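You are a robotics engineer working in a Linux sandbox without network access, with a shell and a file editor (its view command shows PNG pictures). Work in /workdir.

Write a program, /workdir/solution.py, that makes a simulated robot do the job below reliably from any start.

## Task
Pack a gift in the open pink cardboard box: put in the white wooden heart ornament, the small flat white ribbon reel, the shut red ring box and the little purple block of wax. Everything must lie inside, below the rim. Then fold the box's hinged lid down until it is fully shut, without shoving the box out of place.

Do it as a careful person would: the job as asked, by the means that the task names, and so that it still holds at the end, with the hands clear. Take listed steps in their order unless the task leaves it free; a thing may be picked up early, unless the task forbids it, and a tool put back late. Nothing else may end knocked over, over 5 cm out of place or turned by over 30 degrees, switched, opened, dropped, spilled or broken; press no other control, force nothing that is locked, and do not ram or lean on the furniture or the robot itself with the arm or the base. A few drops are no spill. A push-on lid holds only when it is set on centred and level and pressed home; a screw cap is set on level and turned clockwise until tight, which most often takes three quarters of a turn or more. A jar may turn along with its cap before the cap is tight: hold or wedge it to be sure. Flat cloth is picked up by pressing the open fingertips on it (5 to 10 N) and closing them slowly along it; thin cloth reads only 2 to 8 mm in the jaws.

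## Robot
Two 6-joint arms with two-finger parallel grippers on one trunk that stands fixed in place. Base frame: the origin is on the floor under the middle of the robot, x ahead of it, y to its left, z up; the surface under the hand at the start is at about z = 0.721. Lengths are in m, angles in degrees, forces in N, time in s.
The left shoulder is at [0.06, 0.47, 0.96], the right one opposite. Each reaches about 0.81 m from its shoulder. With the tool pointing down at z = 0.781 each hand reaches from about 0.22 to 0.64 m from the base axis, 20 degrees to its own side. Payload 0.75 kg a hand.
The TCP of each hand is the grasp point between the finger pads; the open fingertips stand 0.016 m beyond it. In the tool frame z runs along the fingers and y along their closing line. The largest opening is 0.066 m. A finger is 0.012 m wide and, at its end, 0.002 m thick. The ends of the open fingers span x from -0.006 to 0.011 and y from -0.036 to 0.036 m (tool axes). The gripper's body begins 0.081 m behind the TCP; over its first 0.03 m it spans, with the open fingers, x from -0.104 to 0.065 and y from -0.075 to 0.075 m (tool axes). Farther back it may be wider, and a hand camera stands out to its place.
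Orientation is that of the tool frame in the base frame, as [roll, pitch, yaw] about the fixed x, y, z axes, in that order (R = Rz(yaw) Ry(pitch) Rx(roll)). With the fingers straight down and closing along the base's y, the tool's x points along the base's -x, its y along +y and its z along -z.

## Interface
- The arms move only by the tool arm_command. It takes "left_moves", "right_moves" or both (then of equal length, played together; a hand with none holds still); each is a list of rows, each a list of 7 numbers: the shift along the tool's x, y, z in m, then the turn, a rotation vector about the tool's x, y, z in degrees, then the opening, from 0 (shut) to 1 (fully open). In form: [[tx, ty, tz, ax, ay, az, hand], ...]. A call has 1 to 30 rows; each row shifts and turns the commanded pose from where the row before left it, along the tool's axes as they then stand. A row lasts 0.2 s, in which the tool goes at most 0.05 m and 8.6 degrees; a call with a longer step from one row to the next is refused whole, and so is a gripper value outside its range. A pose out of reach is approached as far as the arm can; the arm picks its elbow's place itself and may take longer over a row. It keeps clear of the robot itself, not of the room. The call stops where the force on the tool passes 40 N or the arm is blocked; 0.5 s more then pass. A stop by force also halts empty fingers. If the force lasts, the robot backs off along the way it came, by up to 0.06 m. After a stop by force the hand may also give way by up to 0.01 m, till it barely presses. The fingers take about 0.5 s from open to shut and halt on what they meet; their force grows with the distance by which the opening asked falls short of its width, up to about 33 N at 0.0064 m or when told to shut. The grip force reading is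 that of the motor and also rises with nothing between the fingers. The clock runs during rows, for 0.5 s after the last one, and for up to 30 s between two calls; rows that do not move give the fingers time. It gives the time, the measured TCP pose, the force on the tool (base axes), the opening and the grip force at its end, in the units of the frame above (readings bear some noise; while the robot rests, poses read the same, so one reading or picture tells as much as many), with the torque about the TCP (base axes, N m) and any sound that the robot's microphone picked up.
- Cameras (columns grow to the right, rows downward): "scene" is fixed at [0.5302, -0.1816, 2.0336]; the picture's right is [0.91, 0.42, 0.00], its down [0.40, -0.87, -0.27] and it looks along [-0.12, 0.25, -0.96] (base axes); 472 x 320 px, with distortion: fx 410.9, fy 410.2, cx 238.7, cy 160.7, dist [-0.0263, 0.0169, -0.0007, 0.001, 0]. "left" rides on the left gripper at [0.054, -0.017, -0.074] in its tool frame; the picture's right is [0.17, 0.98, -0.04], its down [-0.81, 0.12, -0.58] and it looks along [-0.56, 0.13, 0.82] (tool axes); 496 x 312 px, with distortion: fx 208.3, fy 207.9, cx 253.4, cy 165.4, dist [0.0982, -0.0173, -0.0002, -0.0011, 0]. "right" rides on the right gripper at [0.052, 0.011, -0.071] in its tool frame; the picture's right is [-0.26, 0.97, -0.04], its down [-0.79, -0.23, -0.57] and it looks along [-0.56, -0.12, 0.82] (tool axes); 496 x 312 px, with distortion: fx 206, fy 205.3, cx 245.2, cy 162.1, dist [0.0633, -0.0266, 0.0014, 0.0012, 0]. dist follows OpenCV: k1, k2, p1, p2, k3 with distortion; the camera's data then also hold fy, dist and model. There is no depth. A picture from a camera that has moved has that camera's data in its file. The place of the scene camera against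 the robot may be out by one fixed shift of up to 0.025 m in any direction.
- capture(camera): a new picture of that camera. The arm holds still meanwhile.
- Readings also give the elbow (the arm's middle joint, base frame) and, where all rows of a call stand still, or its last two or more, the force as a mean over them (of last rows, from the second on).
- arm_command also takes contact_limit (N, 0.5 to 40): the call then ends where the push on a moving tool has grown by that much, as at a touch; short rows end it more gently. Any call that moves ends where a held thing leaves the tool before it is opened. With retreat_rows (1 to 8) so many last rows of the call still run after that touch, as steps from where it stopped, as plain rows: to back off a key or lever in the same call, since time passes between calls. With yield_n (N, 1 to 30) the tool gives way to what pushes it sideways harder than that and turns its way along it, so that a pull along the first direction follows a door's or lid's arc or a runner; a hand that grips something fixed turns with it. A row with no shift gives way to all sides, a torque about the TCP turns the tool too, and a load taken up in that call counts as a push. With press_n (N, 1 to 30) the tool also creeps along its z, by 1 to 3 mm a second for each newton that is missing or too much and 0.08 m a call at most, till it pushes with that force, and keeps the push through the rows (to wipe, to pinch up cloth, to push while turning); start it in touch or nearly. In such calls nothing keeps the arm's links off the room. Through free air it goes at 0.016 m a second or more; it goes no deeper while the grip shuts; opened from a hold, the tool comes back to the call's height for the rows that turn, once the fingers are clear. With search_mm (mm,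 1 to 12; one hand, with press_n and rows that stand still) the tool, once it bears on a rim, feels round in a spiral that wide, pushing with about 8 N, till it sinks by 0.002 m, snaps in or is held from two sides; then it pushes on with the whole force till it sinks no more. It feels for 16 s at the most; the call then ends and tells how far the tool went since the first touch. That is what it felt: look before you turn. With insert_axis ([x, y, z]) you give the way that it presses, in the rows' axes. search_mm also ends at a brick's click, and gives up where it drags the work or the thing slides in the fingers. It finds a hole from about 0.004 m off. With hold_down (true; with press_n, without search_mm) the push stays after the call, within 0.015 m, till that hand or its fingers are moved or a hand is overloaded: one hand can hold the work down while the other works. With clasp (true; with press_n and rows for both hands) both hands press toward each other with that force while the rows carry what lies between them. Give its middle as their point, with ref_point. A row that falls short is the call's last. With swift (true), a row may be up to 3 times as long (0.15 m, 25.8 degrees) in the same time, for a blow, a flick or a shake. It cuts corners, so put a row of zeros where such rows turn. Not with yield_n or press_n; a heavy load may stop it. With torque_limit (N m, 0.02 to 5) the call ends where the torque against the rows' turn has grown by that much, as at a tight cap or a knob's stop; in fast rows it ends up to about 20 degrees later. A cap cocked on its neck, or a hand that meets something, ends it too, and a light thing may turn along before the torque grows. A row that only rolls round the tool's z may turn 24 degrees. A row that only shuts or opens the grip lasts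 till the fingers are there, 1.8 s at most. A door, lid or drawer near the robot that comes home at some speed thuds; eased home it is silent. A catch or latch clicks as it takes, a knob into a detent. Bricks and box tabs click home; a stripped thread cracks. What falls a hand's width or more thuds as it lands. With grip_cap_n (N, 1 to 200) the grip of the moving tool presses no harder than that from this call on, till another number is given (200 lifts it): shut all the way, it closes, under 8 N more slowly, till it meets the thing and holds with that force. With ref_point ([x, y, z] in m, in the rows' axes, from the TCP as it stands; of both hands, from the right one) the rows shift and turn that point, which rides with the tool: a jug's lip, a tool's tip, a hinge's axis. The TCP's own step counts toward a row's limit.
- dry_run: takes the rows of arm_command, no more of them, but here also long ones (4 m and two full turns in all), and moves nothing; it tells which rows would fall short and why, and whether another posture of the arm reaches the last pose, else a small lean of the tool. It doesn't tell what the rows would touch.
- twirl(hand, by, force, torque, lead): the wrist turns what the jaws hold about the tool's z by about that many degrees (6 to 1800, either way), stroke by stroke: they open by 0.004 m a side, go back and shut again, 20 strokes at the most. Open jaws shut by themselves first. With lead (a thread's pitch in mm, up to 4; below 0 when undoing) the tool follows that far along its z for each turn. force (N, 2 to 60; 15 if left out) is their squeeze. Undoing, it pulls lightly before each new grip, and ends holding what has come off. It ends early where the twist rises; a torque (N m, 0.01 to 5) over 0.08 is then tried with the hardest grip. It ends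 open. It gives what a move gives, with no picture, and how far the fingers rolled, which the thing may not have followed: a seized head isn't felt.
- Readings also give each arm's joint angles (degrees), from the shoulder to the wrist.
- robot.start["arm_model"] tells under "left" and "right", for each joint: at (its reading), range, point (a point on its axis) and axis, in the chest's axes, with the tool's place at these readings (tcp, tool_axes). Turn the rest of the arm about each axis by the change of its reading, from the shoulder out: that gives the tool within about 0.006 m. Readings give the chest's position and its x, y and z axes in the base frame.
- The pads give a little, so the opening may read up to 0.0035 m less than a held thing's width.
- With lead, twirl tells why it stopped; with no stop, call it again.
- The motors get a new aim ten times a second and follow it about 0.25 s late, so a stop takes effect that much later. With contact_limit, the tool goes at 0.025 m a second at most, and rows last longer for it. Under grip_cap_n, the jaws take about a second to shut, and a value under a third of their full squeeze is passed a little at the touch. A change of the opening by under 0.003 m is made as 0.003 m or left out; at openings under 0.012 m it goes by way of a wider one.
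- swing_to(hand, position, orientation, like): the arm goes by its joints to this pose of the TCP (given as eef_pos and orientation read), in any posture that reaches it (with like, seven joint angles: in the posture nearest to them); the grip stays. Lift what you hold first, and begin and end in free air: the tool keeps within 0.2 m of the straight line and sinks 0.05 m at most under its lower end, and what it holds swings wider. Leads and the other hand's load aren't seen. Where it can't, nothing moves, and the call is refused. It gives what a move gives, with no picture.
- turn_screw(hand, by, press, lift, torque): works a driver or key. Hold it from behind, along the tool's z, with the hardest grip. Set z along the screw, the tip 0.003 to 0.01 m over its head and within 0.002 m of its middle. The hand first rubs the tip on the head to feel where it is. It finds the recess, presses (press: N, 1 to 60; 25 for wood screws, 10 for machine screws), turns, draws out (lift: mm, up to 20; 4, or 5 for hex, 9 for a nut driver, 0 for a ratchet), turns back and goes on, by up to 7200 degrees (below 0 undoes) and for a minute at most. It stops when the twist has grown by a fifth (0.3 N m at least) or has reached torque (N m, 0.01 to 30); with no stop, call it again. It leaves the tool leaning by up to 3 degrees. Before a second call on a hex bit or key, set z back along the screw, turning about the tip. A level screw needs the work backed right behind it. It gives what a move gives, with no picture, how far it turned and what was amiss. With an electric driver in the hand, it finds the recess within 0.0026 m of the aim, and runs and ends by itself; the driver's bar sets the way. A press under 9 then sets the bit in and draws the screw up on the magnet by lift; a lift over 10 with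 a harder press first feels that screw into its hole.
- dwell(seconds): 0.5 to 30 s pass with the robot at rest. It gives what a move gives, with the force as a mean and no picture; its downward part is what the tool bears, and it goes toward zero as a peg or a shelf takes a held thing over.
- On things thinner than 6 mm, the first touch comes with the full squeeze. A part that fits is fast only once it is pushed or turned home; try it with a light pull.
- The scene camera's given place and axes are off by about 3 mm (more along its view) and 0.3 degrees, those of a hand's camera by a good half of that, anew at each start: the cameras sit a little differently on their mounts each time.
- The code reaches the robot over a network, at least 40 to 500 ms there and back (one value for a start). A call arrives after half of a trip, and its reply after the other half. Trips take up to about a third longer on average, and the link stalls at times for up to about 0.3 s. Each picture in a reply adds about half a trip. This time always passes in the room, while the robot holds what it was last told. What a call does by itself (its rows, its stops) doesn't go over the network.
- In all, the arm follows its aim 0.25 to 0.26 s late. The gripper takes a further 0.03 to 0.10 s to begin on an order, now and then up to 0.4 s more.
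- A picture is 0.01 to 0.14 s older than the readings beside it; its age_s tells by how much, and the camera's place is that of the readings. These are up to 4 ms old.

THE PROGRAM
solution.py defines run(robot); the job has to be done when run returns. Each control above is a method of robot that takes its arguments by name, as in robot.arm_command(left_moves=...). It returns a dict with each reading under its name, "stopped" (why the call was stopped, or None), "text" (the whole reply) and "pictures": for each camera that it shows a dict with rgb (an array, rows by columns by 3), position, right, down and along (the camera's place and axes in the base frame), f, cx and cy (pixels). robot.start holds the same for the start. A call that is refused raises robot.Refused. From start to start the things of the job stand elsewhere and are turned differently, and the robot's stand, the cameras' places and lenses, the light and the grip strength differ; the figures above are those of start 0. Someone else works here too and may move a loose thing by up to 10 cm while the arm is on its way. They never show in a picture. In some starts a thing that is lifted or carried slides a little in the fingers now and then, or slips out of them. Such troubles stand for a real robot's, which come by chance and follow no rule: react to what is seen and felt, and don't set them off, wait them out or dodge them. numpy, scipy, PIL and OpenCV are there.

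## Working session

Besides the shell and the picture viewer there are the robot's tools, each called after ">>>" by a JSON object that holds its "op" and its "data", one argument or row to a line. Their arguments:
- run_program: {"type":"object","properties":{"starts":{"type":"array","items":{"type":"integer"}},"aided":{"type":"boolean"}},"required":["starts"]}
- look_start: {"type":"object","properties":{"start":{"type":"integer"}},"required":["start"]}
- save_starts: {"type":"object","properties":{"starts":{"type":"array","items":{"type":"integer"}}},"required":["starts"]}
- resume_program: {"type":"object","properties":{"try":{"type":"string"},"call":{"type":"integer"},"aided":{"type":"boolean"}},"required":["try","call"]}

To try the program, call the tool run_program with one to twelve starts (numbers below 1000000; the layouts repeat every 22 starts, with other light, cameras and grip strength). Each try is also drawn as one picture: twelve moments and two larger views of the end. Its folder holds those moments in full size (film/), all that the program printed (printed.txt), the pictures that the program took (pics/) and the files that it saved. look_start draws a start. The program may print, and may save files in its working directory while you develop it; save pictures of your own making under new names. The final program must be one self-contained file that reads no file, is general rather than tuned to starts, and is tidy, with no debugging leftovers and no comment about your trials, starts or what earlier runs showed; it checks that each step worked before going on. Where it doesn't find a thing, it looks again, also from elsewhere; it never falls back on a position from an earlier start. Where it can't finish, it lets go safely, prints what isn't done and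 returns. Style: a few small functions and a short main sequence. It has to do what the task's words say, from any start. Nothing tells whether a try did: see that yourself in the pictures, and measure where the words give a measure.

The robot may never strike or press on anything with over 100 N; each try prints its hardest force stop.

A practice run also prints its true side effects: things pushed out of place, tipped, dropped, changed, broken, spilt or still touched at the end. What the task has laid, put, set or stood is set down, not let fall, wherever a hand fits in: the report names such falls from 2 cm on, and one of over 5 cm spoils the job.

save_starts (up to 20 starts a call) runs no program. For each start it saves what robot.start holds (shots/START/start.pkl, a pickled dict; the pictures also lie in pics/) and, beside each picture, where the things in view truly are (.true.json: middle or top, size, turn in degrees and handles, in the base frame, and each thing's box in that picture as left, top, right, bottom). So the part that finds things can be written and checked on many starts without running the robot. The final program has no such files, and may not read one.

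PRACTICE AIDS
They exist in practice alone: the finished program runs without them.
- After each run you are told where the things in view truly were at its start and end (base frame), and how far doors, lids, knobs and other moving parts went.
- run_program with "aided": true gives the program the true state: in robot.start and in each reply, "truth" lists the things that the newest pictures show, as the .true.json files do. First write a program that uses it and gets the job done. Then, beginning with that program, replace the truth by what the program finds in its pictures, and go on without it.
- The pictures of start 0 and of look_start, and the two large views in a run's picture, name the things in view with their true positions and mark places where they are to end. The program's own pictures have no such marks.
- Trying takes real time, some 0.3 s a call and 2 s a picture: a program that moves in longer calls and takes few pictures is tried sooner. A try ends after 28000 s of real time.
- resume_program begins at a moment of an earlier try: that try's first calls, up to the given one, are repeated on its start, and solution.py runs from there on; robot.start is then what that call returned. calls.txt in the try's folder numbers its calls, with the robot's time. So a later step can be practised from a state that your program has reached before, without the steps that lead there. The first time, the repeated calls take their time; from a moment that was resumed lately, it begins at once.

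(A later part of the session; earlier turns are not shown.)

View /workdir/runs/021_start14/film/11_1099s.png

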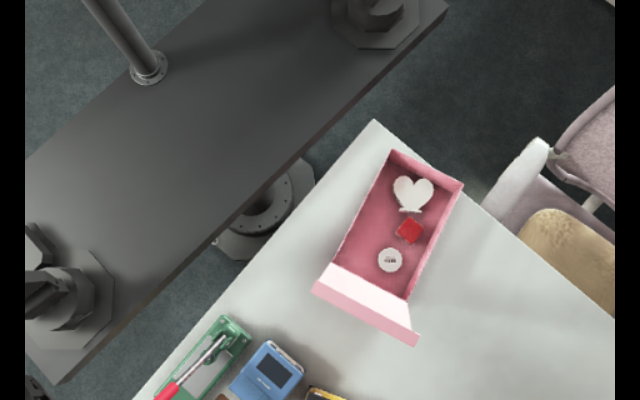

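```bash
cd /workdir && wc -l src/*.py && cat src/g_task.py
```

```text
  116 src/a_kin.py
  208 src/b_world.py
  420 src/c_see.py
  242 src/d_plan.py
  103 src/e_path.py
  195 src/f_arm.py
  297 src/g_task.py
 1581 total
# ---------------------------------------------------------------- finding the things

ENOUGH = {"box": 1, "heart": 3.5, "reel": 4, "ring box": 5, "wax": 1.5}
SWING = np.arange(0, 110, 1.5) * DEG


def glances(crew):
    """Views of the table from the hands, which stay higher than the open lid."""
    for side in SHOULDER:
        arm = crew.arm(side)
        for waist in (30, 60):
            arm.follow(np.linspace(arm.q, np.r_[-np.sign(SHOULDER[side][1]) * waist * DEG, HOME[side][1:4], 80 * DEG, 0], 40))
            yield arm.camera.view()
        arm.follow(np.linspace(arm.q, HOME[side], 40))


def guess_box(world, views):
    """Enter the box as the first view that shows it has it. The pink in all views tells which end has the lid."""
    for view in views:
        guesses = []
        for lid, yaw in grid((94, 98, 102, 105), range(0, 360, 90)) * DEG:
            guess = world.with_lid(lid)
            find = search(guess, [view], LIES["box"][0], near(np.r_[0, 0, yaw], np.inf, 50 * DEG))
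            if find.score > ENOUGH["box"]:
                guess.put(find.lie, find.spot, ROUGHLY)
                guesses.append((find.score + 2 * sum(lid_evidence(guess, other, [lid])[0] for other in views), lid, find))
                DEBUG("guess", lid / DEG, find.spot, find.score, guesses[-1][0])
        if guesses:
            _, lid, find = max(guesses, key=lambda guess: guess[0])
            world.reset("lid", lid, DOUBT["lid"])
            world.put(find.lie, find.spot, ROUGHLY)
            return view
    raise Trouble("the box is not to be seen")


def find_box(crew):
    """Find the box, and in the same view the brightly coloured gifts, which help to tell where the cameras are."""
    world, view = crew.world, crew.overview()
    if "box" in world.known:
        strayed(world, view, "box", 0.15)
        for part in ("box", "scene camera"):
            world.loosen(part, np.array(DOUBT[part]) / 2)
    else:
        view = guess_box(world, [view, *glances(crew)])
    for name in {"ring box", "wax"} - set(world.known):
        locate(world, [view], name, 0.5)
    observe(world, view)
    world.loosen("lid", DOUBT["lid"])
    return view


def survey(crew):
    """Find the box, the table's edges, the clutter and the gifts that are not yet packed. Look closer if one is missing."""
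    world = crew.world
    for name in set(GIFTS) - set(world.packed):
        world.forget(name)
    views = [find_box(crew)]
    map_table(world, views)
    top = grid(np.arange(0.22, 0.8, 0.03), np.arange(-0.5, 0.5, 0.03), [world.table + 0.015])
    top = top[world.inland(top) > 0]
    points = np.r_[top, apply(world.pose("box"), SOLIDS["box"][0])]
    worth = np.ones(len(points))
    for reach in (0.45, 0.33):
        for side in SHOULDER:
            for share in (0.1, 0.02, 0.02, 0.02):
                worth[len(top):] = share * worth[:len(top)].sum()
                views.append(crew.arm(side).look_at(points, worth, reach)[0])
        for view in views:
            observe(copy(world), view)
        world.reset("lid", SWING[np.argmax(sum(lid_evidence(world, view, SWING) for view in views))], [2 * DEG])
        DEBUG("lid is at", world.lid / DEG)
        if world.lid < 80 * DEG:
            raise Trouble("the lid does not stand open")
        map_table(world, views)
        for name in [name for name in reversed(GIFTS) if name not in world.packed]:
            world.forget(name)
            if not locate(world, views, name, ENOUGH[name]) and reach < 0.4:
                locate(world, views, name, ENOUGH[name] / 3, world.in_box)
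        if set(GIFTS) <= set(world.known):
            break
    map_clutter(world, views)


def watch_box(crew):
    if strayed(crew.world, crew.overview(), "box", 0.13):
        raise Trouble("the box has moved")


def check(crew, arm, name, doubt):
    """Look at a body from where the hand is, and make sure that it and the box are still in their places.
    A place is not doubted twice, for a survey has borne it out in between."""
    watch_box(crew)
    crew.world.loosen(name, doubt)
    spot, (view, matches) = crew.world.spot(name)[:2], arm.look()
    match = matches.get(name, 1) if name in GIFTS and norm(spot - crew.doubted) > 0.008 else 1
    if match < MATCH[name] or match < 0.55 and strayed(crew.world, view, name, 0.05):
        crew.doubted = spot
        raise Trouble(f"the {name} is not where it was")


def inspect(world, arm, name):
    """See that a gift lies as it was set down, or else how it has come to lie. A small one may lean on another in the box."""
    points, views = apply(world.pose(name), CORE[name]), []
    worth = np.ones(len(points))
    for _ in range(3):
        view, matches = arm.look_at(points, worth, 0.27, [name])
        if matches.get(name, 0) > 0.68:
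            return
        views.append(view)
    if locate(world, views, name, 1, near(world.spot(name), 0.08)):
        return
    if name == "heart" or name not in world.packed or max(colour_share(world, view, name) for view in views) < 0.25:
        world.forget(name)
        raise Trouble(f"the {name} is not where it was set down")


# ---------------------------------------------------------------- packing

def pick(crew, arm, plan):
    """Take a gift, aiming by a look from above it and another from close by, and lift it."""
    world, lie, stop = crew.world, plan.lie, plan.pick
    hold, hover = np.linalg.inv(rigid(world.pose(lie.name))) @ stop.pose, shifted(stop.pose, stop.away)
    clear = (world.table + world.lie[lie.name].height + 0.035 - stop.pose[2, 3]) / RISE
    arm.travel(inverse(arm.side, hover))
    check(crew, arm, lie.name, [0.004, 0.004, 3 * DEG])
    arm.exit, arm.opening = hover, opening_for(lie)
    arm.line(shifted(rigid(world.pose(lie.name)) @ hold, clear * stop.away))
    check(crew, arm, lie.name, [0.001, 0.001, DEG])
    goal, within = rigid(world.pose(lie.name)) @ hold, 0.001 + lie.level / 15
    arm.settle(shifted(goal, (clear - 0.1) * stop.away), 0.7 * within)
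    if arm.settle(goal, within) > within + 0.005:
        raise Trouble(f"the fingers do not get down to the {lie.name}")
    DEBUG("at grip", (arm.pose - goal)[:3, 3] * 1e3)
    arm.fingers(0, SQUEEZE[lie.name])
    DEBUG("grip", lie.name, arm.width, arm.reply[arm.side + "_grasp_force"])
    if abs(arm.width - lie.grip) > 0.007:
        arm.fingers(opening_for(lie))
        raise Trouble(f"the fingers missed the {lie.name}")
    arm.held, arm.grasp = lie, plan.grasp
    world.forget(lie.name)
    arm.back_out()


def place(crew, arm, stop):
    """Set the held gift down, aiming by a look at the box, and see how it lies."""
    world, lie = crew.world, arm.held
    relative, lift = np.linalg.inv(rigid(world.pose("box"))) @ stop.pose, sag(lie) * UP
    watch_box(crew)
    arm.travel(inverse(arm.side, shifted(stop.pose, lift + stop.away)))
    check(crew, arm, "box", [0.001, 0.001, 0.3 * DEG])
    goal = rigid(world.pose("box")) @ relative
    arm.exit = shifted(goal, lift + stop.away)
    arm.settle(shifted(goal, lift + 0.92 * stop.away), 0.002)
    arm.line(shifted(goal, lift + 0.05 * stop.away))
    arm.lower(goal, sag(lie) + 0.05 * RISE)
    DEBUG("at place", (arm.pose - goal)[:3, 3] * 1e3, arm.width)
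    if arm.pose[2, 3] - goal[2, 3] > sag(lie) + 0.016:
        raise Trouble(f"the {lie.name} does not get down to its place")
    arm.held = None
    arm.fingers(opening_for(lie, LET_GO))
    T = arm.pose @ np.linalg.inv(lie.frame @ arm.grasp)
    world.put(lie, np.r_[T[:2, 3], np.arctan2(T[1, 0], T[0, 0])], NEARLY)
    arm.back_out()
    arm.opening = FULL
    world.loosen("box", [0.002, 0.002, 0.7 * DEG])
    inspect(world, arm, lie.name)


def unpacked(world):
    """The gifts that are outside the box, or lie in it in a way that reaches up to its rim."""
    return [name for name in GIFTS if name not in world.packed or not world.lie[name].sides]


def pack(crew, name):
    """Move a gift into the box, by way of the table where no one grip serves for both taking and placing it.
    One that has fallen into the box is taken up and set down properly."""
    world = crew.world
    for relays in range(1, 4):
        waiting = [gift for gift in GIFTS if gift in world.known and gift in {*unpacked(world), *world.fallen}]
        world.fallen -= {name}
        plan = name in waiting and plan_transfer(world, waiting[waiting.index(name):], RELAY * relays)
        if not plan:
            return
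        DEBUG("plan", name, plan.side, plan.pick.cost, plan.place.cost, np.arccos(-(plan.lie.frame @ plan.grasp)[2, 2]) / DEG)
        arm = crew.arm(plan.side)
        pick(crew, arm, plan)
        place(crew, arm, plan.place)


def pack_gifts(crew):
    survey(crew)
    for name in GIFTS:
        pack(crew, name)
    for name in crew.world.packed:
        inspect(crew.world, crew.nearest("box"), name)
    if unpacked(crew.world):
        raise Trouble("not packed: " + ", ".join(unpacked(crew.world)))


# ---------------------------------------------------------------- shutting the lid

AJAR, SHUT = 7 * DEG, 1.2 * DEG


def gauge_lid(crew):
    """Measure the lid's angle by the scene camera and then from close by: roughly by its colour, finely by its edges."""
    world = crew.world
    score = -0.05 * abs(SWING - world.lid) / np.sqrt(world.cov[SLOT["lid"], SLOT["lid"]])
    for close in (False, True):
        corners = np.vstack([apply(world.pose(name), SOLIDS[name][0]) for name in ("box", "lid")])
        view = crew.nearest("box").look_at(corners, np.ones(len(corners)), 0.35)[0] if close else crew.overview()
        for _ in range(2):
            seen = lid_evidence(world, view, SWING)
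            world.reset("lid", SWING[np.argmax(score + seen)], [5 * DEG])
            if close or not strayed(world, view, "box", 0.13):
                break
        DEBUG("gauge", world.lid / DEG)
        score += seen
        world.loosen("box", [0.002, 0.002, 0.7 * DEG] * (not close))
        observe(world, view)


def press(arm):
    """Push straight down, a little harder each time, until the catch has clicked. Tells whether it did."""
    for _ in range(20):
        clicked = "click" in arm.reply["text"]
        arm.send(shifted(arm.aim, np.outer((-0.001, -0.002), UP)))
        DEBUG("press", arm.pose[2, 3] * 1e3 - arm.world.table * 1e3, arm.reply[arm.side + "_force"])
        if clicked:
            return True
    return False


def push_lid(crew, end):
    """Push the lid toward this angle with the shut fingertips, and press it home if that is 0. Tells whether it clicked."""
    side, way, angles = plan_stroke(crew.world, end)
    DEBUG("stroke", side, way, angles[[0, -1]] / DEG)
    world, arm = crew.world.with_lid(crew.world.lid), crew.arm(side)
    arm.fingers(0)
    arm.travel(inverse(side, on_lid(world, angles[0], way)))
    watch_box(crew)
    marks = np.linspace(angles[0], angles[-1], len(angles) // 4 + 2)
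    for a, b in zip(marks, marks[1:]):
        arm.exit = on_lid(world, a, way)
        crew.world.reset("lid", b, [60 * DEG])
        arm.follow(np.r_[[arm.q], inverse(side, on_lid(world, np.linspace(a, b, 40), way))], 0.3)
        DEBUG("lid", b / DEG, (arm.pose - on_lid(world, b, way))[:3, 3] * 1e3, arm.reply[side + "_force"])
    clicked = angles[-1] == 0 and press(arm)
    arm.park()
    return clicked


def shut_lid(crew):
    clicked = False
    for _ in range(5):
        gauge_lid(crew)
        if crew.world.lid < (2 if clicked else 1) * SHUT:
            return
        clicked = push_lid(crew, AJAR if crew.world.lid > 3 * AJAR else 0)
    raise Trouble("the lid is not shut")


# ---------------------------------------------------------------- the job

def clear_hands(crew):
    """Set down on free table what a hand still holds, and take both arms out of the way."""
    for arm in crew.arms:
        arm.back_out()
        if arm.held:
            spots, extra = table_spots(crew.world, arm.held)
            extra += 0.5 * norm(spots[:, :2, 3] - arm.pose[:2, 3])
            spheres = carrying(arm.side, arm.held, arm.grasp)
            place(crew, arm, best_stop(crew.world, arm.side, spots @ arm.grasp, spheres, (), extra, sag(arm.held)))
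        arm.park()


def persist(crew, tries, *steps):
    """Take the steps, and start over after a trouble. Tells whether they were got through."""
    for _ in range(tries):
        try:
            for step in steps:
                step(crew)
            return True
        except (Trouble, crew.robot.Refused) as trouble:
            print("Trouble:", trouble)
    return False


def run(robot):
    crew = Crew(robot)
    for arm in crew.arms:
        arm.follow(np.linspace(arm.q, HOME[arm.side], 40))
    if not persist(crew, 8, clear_hands, pack_gifts):
        print("Not done: the lid is open, and these are not known to be packed:", ", ".join(unpacked(crew.world)) or "none")
    elif not persist(crew, 3, clear_hands, shut_lid):
        print("Not done: the gifts are packed, but the lid is not fully shut")
    persist(crew, 3, clear_hands)
```

```bash
cd /workdir && cat src/c_see.py
```

```text
# ---------------------------------------------------------------- seeing

# Per body: the mix of red, green and blue in which it stands out, and a contrast that counts as half an edge.
CONTRAST = {"box": ((1, -1, 0), 0.06), "lid": ((1, -1, 0), 0.06), "ring box": ((1, -0.8, -0.8), 0.08),
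            "wax": ((-0.3, -0.9, 1), 0.07), "heart": ((0, 0.7, 0.3), 0.04), "reel": ((0, 0.7, 0.3), 0.04),
            "fingers": ((0, -1, 0), 0.1)}
WHITE = ("heart", "reel")
MATCH = {"box": 0.4, "lid": 0.3, "fingers": 0.3, "heart": 0.3, "reel": 0.35, "ring box": 0.4, "wax": 0.4}
CHANCE = 0.12
# The velvet's sheen blurs the ring box's outline by about this many pixels.
FUZZ = {"ring box": 2.5}
# Per body: the search's steps in x, y and yaw, and a few points inside it.
STEP = {name: np.array([step, step, yaw * DEG]) for name, step, yaw in
        (("box", 0.015, 5), ("heart", 0.008, 12), ("reel", 0.006, 15), ("ring box", 0.006, 15), ("wax", 0.005, 22.5))}
CORE = {"box": grid((-0.12, -0.04, 0.04, 0.12), (-0.07, 0.07), (0.015, 0.08)),
        "heart": np.r_[grid((-0.03, 0.03), (0,), (0.05, 0.07)), grid((0,), (0,), (0.02, 0.05))],
        **{name: grid((-0.25, 0.25), (-0.25, 0.25), (0.7,)) * SIZE[name] for name in GIFTS[1:]}}
FINGER = np.array([(x, y, z) for z, xs, ys in ((0.018, (-0.007, 0.009), (-0.002, 0.004)),
                                               (-0.03, (-0.021, 0.025), (-0.001, 0.025)),
                                               (-0.058, (-0.025, 0.033), (-0.001, 0.031))) for x in xs for y in ys])
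Find = namedtuple("Find", "score lie spot")


def camera_pose(picture):
    axes = Rotation.from_matrix(np.array([picture[k] for k in ("right", "down", "along")]).T)
    return frame(axes.as_matrix(), picture["position"])


def white_point(rgb):
    """The colour of the bright, near-neutral surfaces in a picture."""
    pixels = cv2.blur(rgb.astype(np.float32), (3, 3))[::2, ::2].reshape(-1, 3) + 5
    pixels = pixels[pixels.mean(1) >= np.percentile(pixels.mean(1), 60)]
    tint, middle = np.log(pixels[:, ::2] / pixels[:, 1:2]), np.zeros(2)
    for radius in (0.25, 0.15, 0.08, 0.05, 0.05):
        near = norm(tint - middle) <= max(radius, norm(tint - middle).min())
        middle = np.median(tint[near], 0)
    return np.median(pixels[near], 0)


def colours(rgb, blown):
    """Where a white-balanced picture has the colour of each body, and of the bare table in any light and in full light."""
    r, g, b = np.moveaxis(np.log(np.maximum(cv2.GaussianBlur(rgb, (0, 0), 0.7), 0.03)), -1, 0)
    red, blue = r - g, b - g
    pink = (red > 0.15) & (red < 0.9) & (blue > -0.06) & (blue < 0.7 * red) | blown[..., 0] & (red > 0.04)
    white = (red > -0.12) & (red < 0.3) & (blue > -0.1) & (blue < 0.15) & (g > -0.95) | blown.all(2)
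    return {"box": pink, "lid": pink, "ring box": (red > 0.7) & (blue < 0.5 * red), "heart": white, "reel": white,
            "wax": (blue > 0.28) & (blue > 0.8 * red) & (red > 0.1), "deep pink": pink & (red > 0.35),
            "table": (red > -0.1) & (red < 0.2) & (blue > -0.08) & (blue < 0.12) & (g > -0.85),
            "lit table": (np.abs(red - 0.015) < 0.06) & (np.abs(blue) < 0.045) & (g > -0.33)}


class View:
    """An undistorted, white-balanced picture and how its camera is mounted."""

    def __init__(self, picture, white, camera, mount=None, opening=0.0):
        self.camera, self.mount, self.wide = camera, mount, mount is not None and bool(opening > FULL - 0.0005)
        self.given = self.fitted = camera_pose(picture)
        self.K = np.array([[picture["f"], 0, picture["cx"]], [0, picture["fy"], picture["cy"]], [0, 0, 1]])
        rgb = picture["rgb"].astype(np.float32) / white
        maps = cv2.initUndistortRectifyMap(self.K, np.array(picture["dist"]), None, self.K, rgb.shape[1::-1], cv2.CV_32FC1)
        self.rgb = cv2.remap(rgb, *maps, cv2.INTER_CUBIC, borderMode=cv2.BORDER_REPLICATE)
        self.open = cv2.remap(np.ones(rgb.shape[:2], np.uint8), *maps, cv2.INTER_NEAREST)
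        self.open = ndimage.binary_erosion(self.open, iterations=3).astype(np.uint8)
        self.slopes, self.colours = {}, colours(self.rgb, self.rgb * white > 245)
        if mount is not None:
            self.q = inverse(camera, self.given @ np.linalg.inv(mount))
            for sign in (-1, 1):
                self.blank(apply(np.linalg.inv(mount), (FINGER + (0, opening / 2, 0)) * (1, sign, 1)), self.open)

    def blank(self, corners, mask, border=5):
        """Clear from a mask what a convex solid covers; its corners are in the camera's axes."""
        if corners[:, 2].max() > 0.004:
            hull = cv2.convexHull(self.pixels(np.maximum(corners, (-9, -9, 0.004))).astype(np.int32))
            cv2.polylines(cv2.fillConvexPoly(mask, hull, 0), [hull], True, 0, border)

    def error(self, x):
        e = x[..., SLOT[self.camera + " camera"]]
        return frame(turn(0, e[..., 0]) @ turn(1, e[..., 1]) @ turn(2, e[..., 2]), e[..., 3:])

    def pose(self, x):
        """The camera's true pose under the estimate x."""
        if self.mount is None:
            return self.given @ self.error(x)
        return forward(self.camera, self.q + x[..., SLOT[self.camera]]) @ self.mount @ self.error(x)

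    def facing(self, world, name, x):
        """A body's frame in the camera's axes."""
        if name == "fingers":
            return np.linalg.inv(self.mount @ self.error(x))
        return np.linalg.inv(self.pose(x)) @ world.pose(name, x)

    def pixels(self, points):
        depth = points[..., 2:]
        return np.where(depth > 0.003, points @ self.K[:2].T / np.maximum(depth, 0.003), -1)

    def at(self, image, pixels):
        column = np.clip(pixels[..., 0] + 0.5, 0, image.shape[1] - 1).astype(int)
        return image[np.clip(pixels[..., 1] + 0.5, 0, image.shape[0] - 1).astype(int), column]

    def slope(self, name, blur):
        """The picture's gradient in a body's colour mix, in units of its contrast. Folds within the pink do not count."""
        mix, contrast = CONTRAST[name]
        if (mix, blur) not in self.slopes:
            slope = np.dstack(np.gradient(self.rgb @ np.float32(mix))[::-1]) * np.float32(np.hypot(blur, 1) * 2.5 / contrast)
            if name in ("box", "lid"):
                slope[ndimage.binary_erosion(self.colours["deep pink"], iterations=3)] = 0
            self.slopes[mix, blur] = cv2.GaussianBlur(slope, (0, 0), blur)
        return self.slopes[mix, blur]

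    def crests(self, name, blur):
        """The gradient scaled to less than 1, and the less the farther off the crest of an edge."""
        if (CONTRAST[name], blur) not in self.slopes:
            slope, side = self.slope(name, blur), 2 * int(2 * blur) + 3
            slope = slope - cv2.GaussianBlur(slope, (0, 0), 1 + 2 * blur)
            top = cv2.dilate(norm(slope), np.ones((side, side))) + 1e-6
            self.slopes[CONTRAST[name], blur] = slope * (norm(slope) / top / (1 + top))[..., None]
        return self.slopes[CONTRAST[name], blur]

    def shade(self, world, without):
        """Work out how deep each pixel sees before a finger or a known body is in the way."""
        camera, (rows, columns) = self.fitted, self.open.shape
        rays = apply(camera, grid(range(0, columns, 2), range(0, rows, 2), [1]) @ np.linalg.inv(self.K).T)
        depth = np.minimum(first_hit(camera[:3, 3], rays, world.blocks(without)), 9).reshape(-1, (rows + 1) // 2).T
        self.depth = cv2.erode(cv2.resize(depth, (columns, rows), interpolation=cv2.INTER_NEAREST), np.ones((7, 7))) * self.open

    def shows(self, points):
        """The pixels of points in the camera's axes, and whether nothing is in the way of them."""
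        pixels = self.pixels(points)
        return pixels, self.at(self.depth, pixels) > np.maximum(0.96 * points[..., 2], 0)


def support(name, slope, inward):
    """How much of a gradient bears out an edge that has the body on this side."""
    across = (slope * inward).sum(-1)
    aslant = np.abs(slope[..., 0] * inward[..., 1] - slope[..., 1] * inward[..., 0])
    return np.maximum((np.abs(across) if name in WHITE else across) - aslant, 0)


def outline(view, name, T, stride=1):
    """The edge pieces that show for each trial frame T: which trial, which piece, place, inward normal, length."""
    edges = Edges(*(column[::stride] for column in EDGES[name]))
    eye = np.linalg.inv(T)[:, :3, 3]
    one, other = (eye @ n.T > (n * edges.middle).sum(1) for n in (edges.one, edges.other))
    crease = ((edges.one * edges.other).sum(1) < 0.5) & (name in WHITE)
    trial, piece = np.nonzero((one != other) | (one & other & crease))
    if len(SOLIDS[name]) > 1:
        way = eye[trial] - edges.middle[piece]
        clear = edges.clear[(piece, *np.rint(5 + 5 * way / abs(way).max(1, keepdims=True)).astype(int).T)]
        trial, piece = trial[clear], piece[clear]
    R = T[trial, :3, :3]
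    points = np.einsum("nij,nj->ni", R, edges.middle[piece]) + T[trial, :3, 3]
    across = np.cross(points, np.einsum("nij,nj->ni", R, edges.along[piece]))[:, :2]
    length = norm(across) + 1e-12
    inward = across * (np.where(one[trial, piece], -1, 1) / length)[:, None]
    return trial, piece, points, inward, stride * length * view.K[0, 0] / np.maximum(points[:, 2], 0.02) ** 2


def first_hit(eye, points, blocks):
    """How far the line of sight to each point gets before it meets one of the cuboids, in units of its length."""
    hit = np.full(len(points), np.inf)
    for T, low, high in blocks:
        ends = apply(np.linalg.inv(T), np.vstack([eye, points]))
        t = (np.array([low, high])[:, None] - ends[0]) / (ends[1:] - ends[0] + 1e-12)
        enters = np.maximum(t.min(0).max(1), 0)
        hit = np.where(enters < t.max(0).min(1), np.minimum(hit, enters), hit)
    return hit


def visible(world, view, name, x):
    """The points of a body's outline that the view shows, with inward normals and lengths in pixels."""
    _, piece, before, inward, length = outline(view, name, view.facing(world, name, x[None]))
    local, camera = EDGES[name].middle[piece], view.pose(x)
    if name == "fingers":
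        return local[local[:, 2] > -0.019], inward[local[:, 2] > -0.019], length[local[:, 2] > -0.019] / 2
    points, eye = apply(world.pose(name, x), local), camera[:3, 3]
    if name in GIFTS:
        hidden = first_hit(eye, points, world.blocks(without=[name], x=x)) < 1
    else:
        beside = points - 2 * (inward @ camera[:3, :2].T) * norm(points - eye)[:, None] / view.K[0, 0]
        hidden = first_hit(eye, beside, world.blocks(without=GIFTS, x=x)) < np.inf
    keep = (view.at(view.open, view.pixels(before)) > 0) & ~hidden
    return local[keep], inward[keep], np.minimum(length[keep], 12)


def project(world, view, name, local, trials):
    return view.pixels(apply(view.facing(world, name, trials), local))


def align(world, view, names):
    """The likeliest of many estimates drawn from the present doubt, narrowed in a few rounds."""
    seen = [(name, *visible(world, view, name, world.x)) for name in names]
    root, best = np.linalg.cholesky(world.cov), np.zeros(len(world.x))
    for width, blur in ((1, 4), (0.4, 2), (0.15, 2)):
        draws = best + np.r_[np.zeros((1, len(best))), width * RNG.normal(size=(1500, len(best)))]
        trials, score = world.x + draws @ root.T, 0
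        for name, local, inward, length in seen:
            pixels = project(world, view, name, local[::2], trials)
            fit = support(name, view.at(view.crests(name, blur), pixels), inward[::2])
            score = score + fit @ length[::2]
        best = draws[np.argmax(score)]
    return world.x + root @ best


def measure(world, view, name, x, reach):
    """Seek each edge across its line. Gives how it moves with the unknowns, how far off it lies, its support and length."""
    local, inward, length = visible(world, view, name, x)
    if not len(local):
        return np.zeros((0, len(x))), length, length, length
    pixels = project(world, view, name, local, x + 1e-5 * np.eye(len(x) + 1, len(x), -1))
    jacobian = ((pixels[1:] - pixels[0]) * inward).sum(-1).T / 1e-5
    steps = np.linspace(-reach, reach, 33)
    line = np.float32(pixels[0, :, None] + steps[:, None] * inward[:, None])
    fit = support(name, cv2.remap(view.slope(name, 0.8), line, None, cv2.INTER_CUBIC), inward[:, None])
    peak = np.argmax(fit * np.exp(-0.5 * (steps / reach) ** 2), 1)
    return jacobian, steps[peak], (fit / (1 + fit))[np.arange(len(peak)), peak] * (peak % 32 > 0), length


def refine(world, view, names, x):
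    """An iterated Kalman step on the bodies' edges. Gives the estimate, its covariance and each body's match."""
    prior = np.linalg.inv(world.cov)
    for reach in (6, 4, 3, 2, 2, 2):
        parts = [measure(world, view, name, x, reach) for name in names]
        J, offset, fit, length = (np.concatenate(column) for column in zip(*parts))
        step = np.zeros(len(x))
        for _ in range(3):
            weight = 0.25 * length * fit ** 2 / (1 + (3 * (offset - J @ step) / reach) ** 2)
            cov = np.linalg.inv(prior + (J.T * weight) @ J)
            step = cov @ ((J.T * weight) @ offset + prior @ (world.x - x))
        x = x + step
    match = {name: np.average(fit * (abs(offset) < 1.3), weights=length)
             for name, (_, offset, fit, length) in zip(names, parts) if length.sum() > 20}
    return x, (cov + cov.T) / 2, match


def observe(world, view):
    """Correct the estimate by one view. Gives for each body that lay in view how well it matched, from 0 to 1."""
    if view.mount is not None:
        world.drift(view.camera, view.q)
    names = [name for name in world.known + ["fingers"] * view.wide if visible(world, view, name, world.x)[2].sum() > 20]
    matches = {}
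    while names:
        x, cov, match = refine(world, view, names, align(world, view, names))
        matches.update(match)
        poor = [name for name in match if match[name] < MATCH[name]]
        if not poor:
            world.x, world.cov = x, cov
            break
        names.remove(min(poor, key=match.get))
    view.fitted = view.pose(world.x)
    return matches


def trial_frames(world, lie, spots):
    """A body's frames if it lay in this way at these x, y, yaw."""
    z = world.table + CARD * world.in_box(spots) * (lie.name in GIFTS)
    return frame(turn(2, spots[:, 2]), np.c_[spots[:, :2], z]) @ lie.frame


def colour_count(view, name, T):
    """For each trial frame: how many points inside a body show its colour, and how many show at all."""
    pixels, shown = view.shows(apply(T, CORE[name]))
    return np.array([(shown & view.at(view.colours[name], pixels)).sum(1), shown.sum(1)])


def colour_share(world, view, name):
    """The share of a body's place in a view that has its colour."""
    return view.at(view.colours[name] * view.open, project(world, view, name, EDGES[name].middle, world.x)).mean()


def plausible(world, views, lie, spots):
    """Whether the views show a body's colour at each of these spots, and no other gift is there."""
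    T = trial_frames(world, lie, spots)
    right, shown = sum(colour_count(view, lie.name, np.linalg.inv(view.fitted) @ T) for view in views)
    keep = right > 0.63 * (shown + 0.7)
    for block in world.blocks(["box", "lid", lie.name]) * (lie.name in GIFTS):
        keep[keep] = distance(apply(T[keep], CORE[lie.name]), block).min(1) > 0
    return keep


def balanced(trial, inward, length):
    """Lengths weighted so that the edges of one direction, which any strip would bear out, do not prevail in a trial."""
    doubled = inward[:, 0] ** 2 - inward[:, 1] ** 2, 2 * inward[:, 0] * inward[:, 1]
    return length * (1 - sum(d * (np.bincount(trial, d * length) / (np.bincount(trial, length) + 1))[trial] for d in doubled))


def edge_evidence(view, name, T, blur, against):
    """For each trial frame, by how much the support of a body's outline exceeds what speaks against it."""
    trial, _, points, inward, length = outline(view, name, T, 3 if blur > 1 else 1)
    pixels, shown = view.shows(points)
    length = balanced(trial, inward, np.minimum(length, 24) * shown)
    fit = support(name, view.at(view.crests(name, max(blur, FUZZ.get(name, 0))), pixels), inward) - against[trial]
    return np.bincount(trial, length * fit, len(T)) / np.sqrt(np.bincount(trial, length, len(T)) + 20)


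def evidence(world, views, lie, spots, blur=0.8):
    """For each spot, how strongly the views' edges and colours speak for a body lying there."""
    total, frames = np.zeros(len(spots)), trial_frames(world, lie, spots)
    for view in views:
        T = np.linalg.inv(view.fitted) @ frames
        right, inside = colour_count(view, lie.name, T)
        seen = inside > 0
        against = (CHANCE + 0.4 * (inside - right) / (inside + 1))[seen]
        total[seen] += edge_evidence(view, lie.name, T[seen], blur, against)
        if lie.name == "box":
            total[seen] += edge_evidence(view, "lid", T[seen] @ frame(turn(1, -world.lid), HINGE), blur, against)
    return total


def anywhere(spots):
    return np.min([norm(spots[:, :2] - shoulder[:2]) for shoulder in SHOULDER.values()], 0) < 0.8


def near(spot, radius, swing=np.pi):
    return lambda spots: (norm(spots[:, :2] - spot[:2]) < radius) & (np.cos(spots[:, 2] - spot[2]) >= np.cos(swing))


def search(world, views, lie, allowed):
    """The allowed x, y and yaw on the table at which the views best show a body lying in this way."""
    step = STEP[lie.name]
    for view in views:
        view.shade(world, [lie.name] if lie.name in GIFTS else world.known)
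    spots = grid(np.arange(0.18, 0.85, step[0]), np.arange(-0.65, 0.65, step[1]), np.arange(0, max(lie.period - DEG, DEG), step[2]))
    spots = spots[(world.inland(spots) > 0.01) & allowed(spots)]
    spots = spots[chunked(lambda part: plausible(world, views, lie, part), spots, 20000)]
    for width, blur, apart, kept in ((0, 2, 3, 150), (0.5, 1.2, 2, 20), (0.3, 0.8, 0.5, 10), (0.12, 0.8, 1, 1)):
        if not len(spots):
            return Find(0, lie, None)
        if width:
            nudges = RNG.normal(size=(len(spots), max(900 // len(spots), 16), 3)) * width * step
            spots = np.r_[spots, (spots[:, None] + nudges).reshape(-1, 3)]
        score = chunked(lambda part: evidence(world, views, lie, part, blur), spots, 4000)
        spots = spots[np.argsort(-score)]
        _, peaks = np.unique(np.rint(spots / (apart * step)), axis=0, return_index=True)
        spots = spots[np.sort(peaks)[:kept]]
    return Find(score.max(), lie, spots[0])


def locate(world, views, name, enough, allowed=anywhere):
    """Seek a body in the views, lying in any of its ways, and enter it if there is enough evidence for it."""
    usual, *others = (search(world, views, lie, allowed) for lie in LIES[name])
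    DEBUG("locate", name, usual.spot, [round(float(find.score), 1) for find in [usual] + others])
    best = max([usual] + [find._replace(score=0.85 * find.score) for find in others], key=lambda find: find.score)
    if best.score > enough:
        world.put(best.lie, best.spot, ROUGHLY if len(views) == 1 else NEARLY)
    return best.score > enough


def strayed(world, view, name, radius):
    """Whether a view shows a body clearly better a little way off than where it was. If so, it is entered there."""
    spot = world.spot(name)
    find = search(world, [view], world.lie[name], near(spot, radius, 50 * DEG))
    stayed = evidence(world, [view], find.lie, spot[None])[0]
    if stayed == 0 or find.score < max(stayed, 0) + 1.2:
        return False
    change = find.spot - spot
    DEBUG("strayed?", name, change * (1e3, 1e3, 1 / DEG), find.score, stayed)
    if norm(change[:2]) + abs(change[2]) * LENGTH / 2 * (name == "box") < 0.011:
        return False
    world.put(find.lie, find.spot, NEARLY)
    return True


def lid_evidence(world, view, angles):
    """For each angle of the lid, in lid areas: the pink beside the box that it would cover, less what is not pink."""
    def covered(name, trial):
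        mask = np.ones_like(view.open)
        for corners in SOLIDS[name]:
            view.blank(apply(view.facing(trial, name, trial.x), corners), mask, 1)
        return mask == 0

    box = covered("box", world)
    worth = np.where(view.colours["lid"], ~box, -1 - box) * view.open
    scale = (norm(view.facing(world, "lid", world.x)[:3, 3]) / view.K[0, 0]) ** 2 / (LENGTH * WIDTH)
    return scale * np.array([worth[covered("lid", world.with_lid(angle))].sum() for angle in angles])


def votes(world, views, levels, colour):
    """For the cells over the table: in how many views each lies before its bare top, and in how many before something on it."""
    points = grid(*(np.arange(n) * CELL for n in CELLS + (levels,))).reshape(*CELLS, levels, 3) + np.r_[CORNER, world.table]
    bare, covered = np.zeros((2,) + points.shape[:3])
    for view in views:
        told, camera = view.open.copy(), view.fitted
        for name in world.known:
            for corners in SOLIDS[name]:
                view.blank(apply(np.linalg.inv(camera) @ world.pose(name), corners), told)
        rays = points - camera[:3, 3]
        behind = camera[:3, 3] + rays * (world.table - camera[2, 3]) / np.minimum(rays[..., 2:], -0.01)
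        pixels = view.pixels(apply(np.linalg.inv(camera), points))
        counts = view.at(told, pixels) * (world.inland(behind) > 0) * (behind[..., 0] > STAND[2][0] + 0.04)
        plain = view.at(view.colours[colour], pixels)
        bare, covered = bare + counts * plain, covered + counts * ~plain * (norm(behind - points) < 0.4)
    return bare, covered


def map_table(world, views):
    """Find the table's near corner: that of the quarter plane which holds the most bare top and the least else."""
    world.corner = World().corner
    bare, covered = votes(world, views, 1, "lit table")
    worth, cells = ((bare - 0.5 * covered) / (bare + covered + 1)).ravel(), grid(*map(np.arange, CELLS)) + CORNER / CELL
    best = -np.inf
    for R in turn(2, np.arange(180, 360, 1.5) * DEG):
        total = np.histogram2d(*(cells @ -R[:2, :2]).T, 300, [(-150, 150)] * 2, weights=worth)[0].cumsum(0).cumsum(1)
        if total.max() > best:
            corner = (149 - np.array(np.unravel_index(np.argmax(total), total.shape))) * CELL
            best, world.corner = total.max(), frame(R, R[:, :2] @ corner)


def map_clutter(world, views):
    """Take whatever hides the table's top in nearly all views for clutter, and for taller than it looks."""
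    bare, covered = votes(world, views, TALLEST, "table")
    solid = ndimage.binary_opening(covered >= 2 + 2.5 * bare, np.ones((2, 2, 2)))
    stands = solid[..., 2:7].sum(2) > 1
    stands &= world.inland(grid(*map(np.arange, CELLS)) * CELL + CORNER).reshape(CELLS) > CELL
    height = ndimage.binary_opening(stands, np.ones((3, 3))) * np.maximum(solid.sum(2) + 3, TALLEST // 2)
    height = ndimage.grey_closing(height, 11)
    height[-1, 0] = 1
    world.litter = ndimage.uniform_filter(((covered + 0.5) / (bare + covered + 1))[..., 0], 9)
    world.room = ndimage.distance_transform_edt(np.arange(LEVELS) >= height[..., None]) * CELL
```

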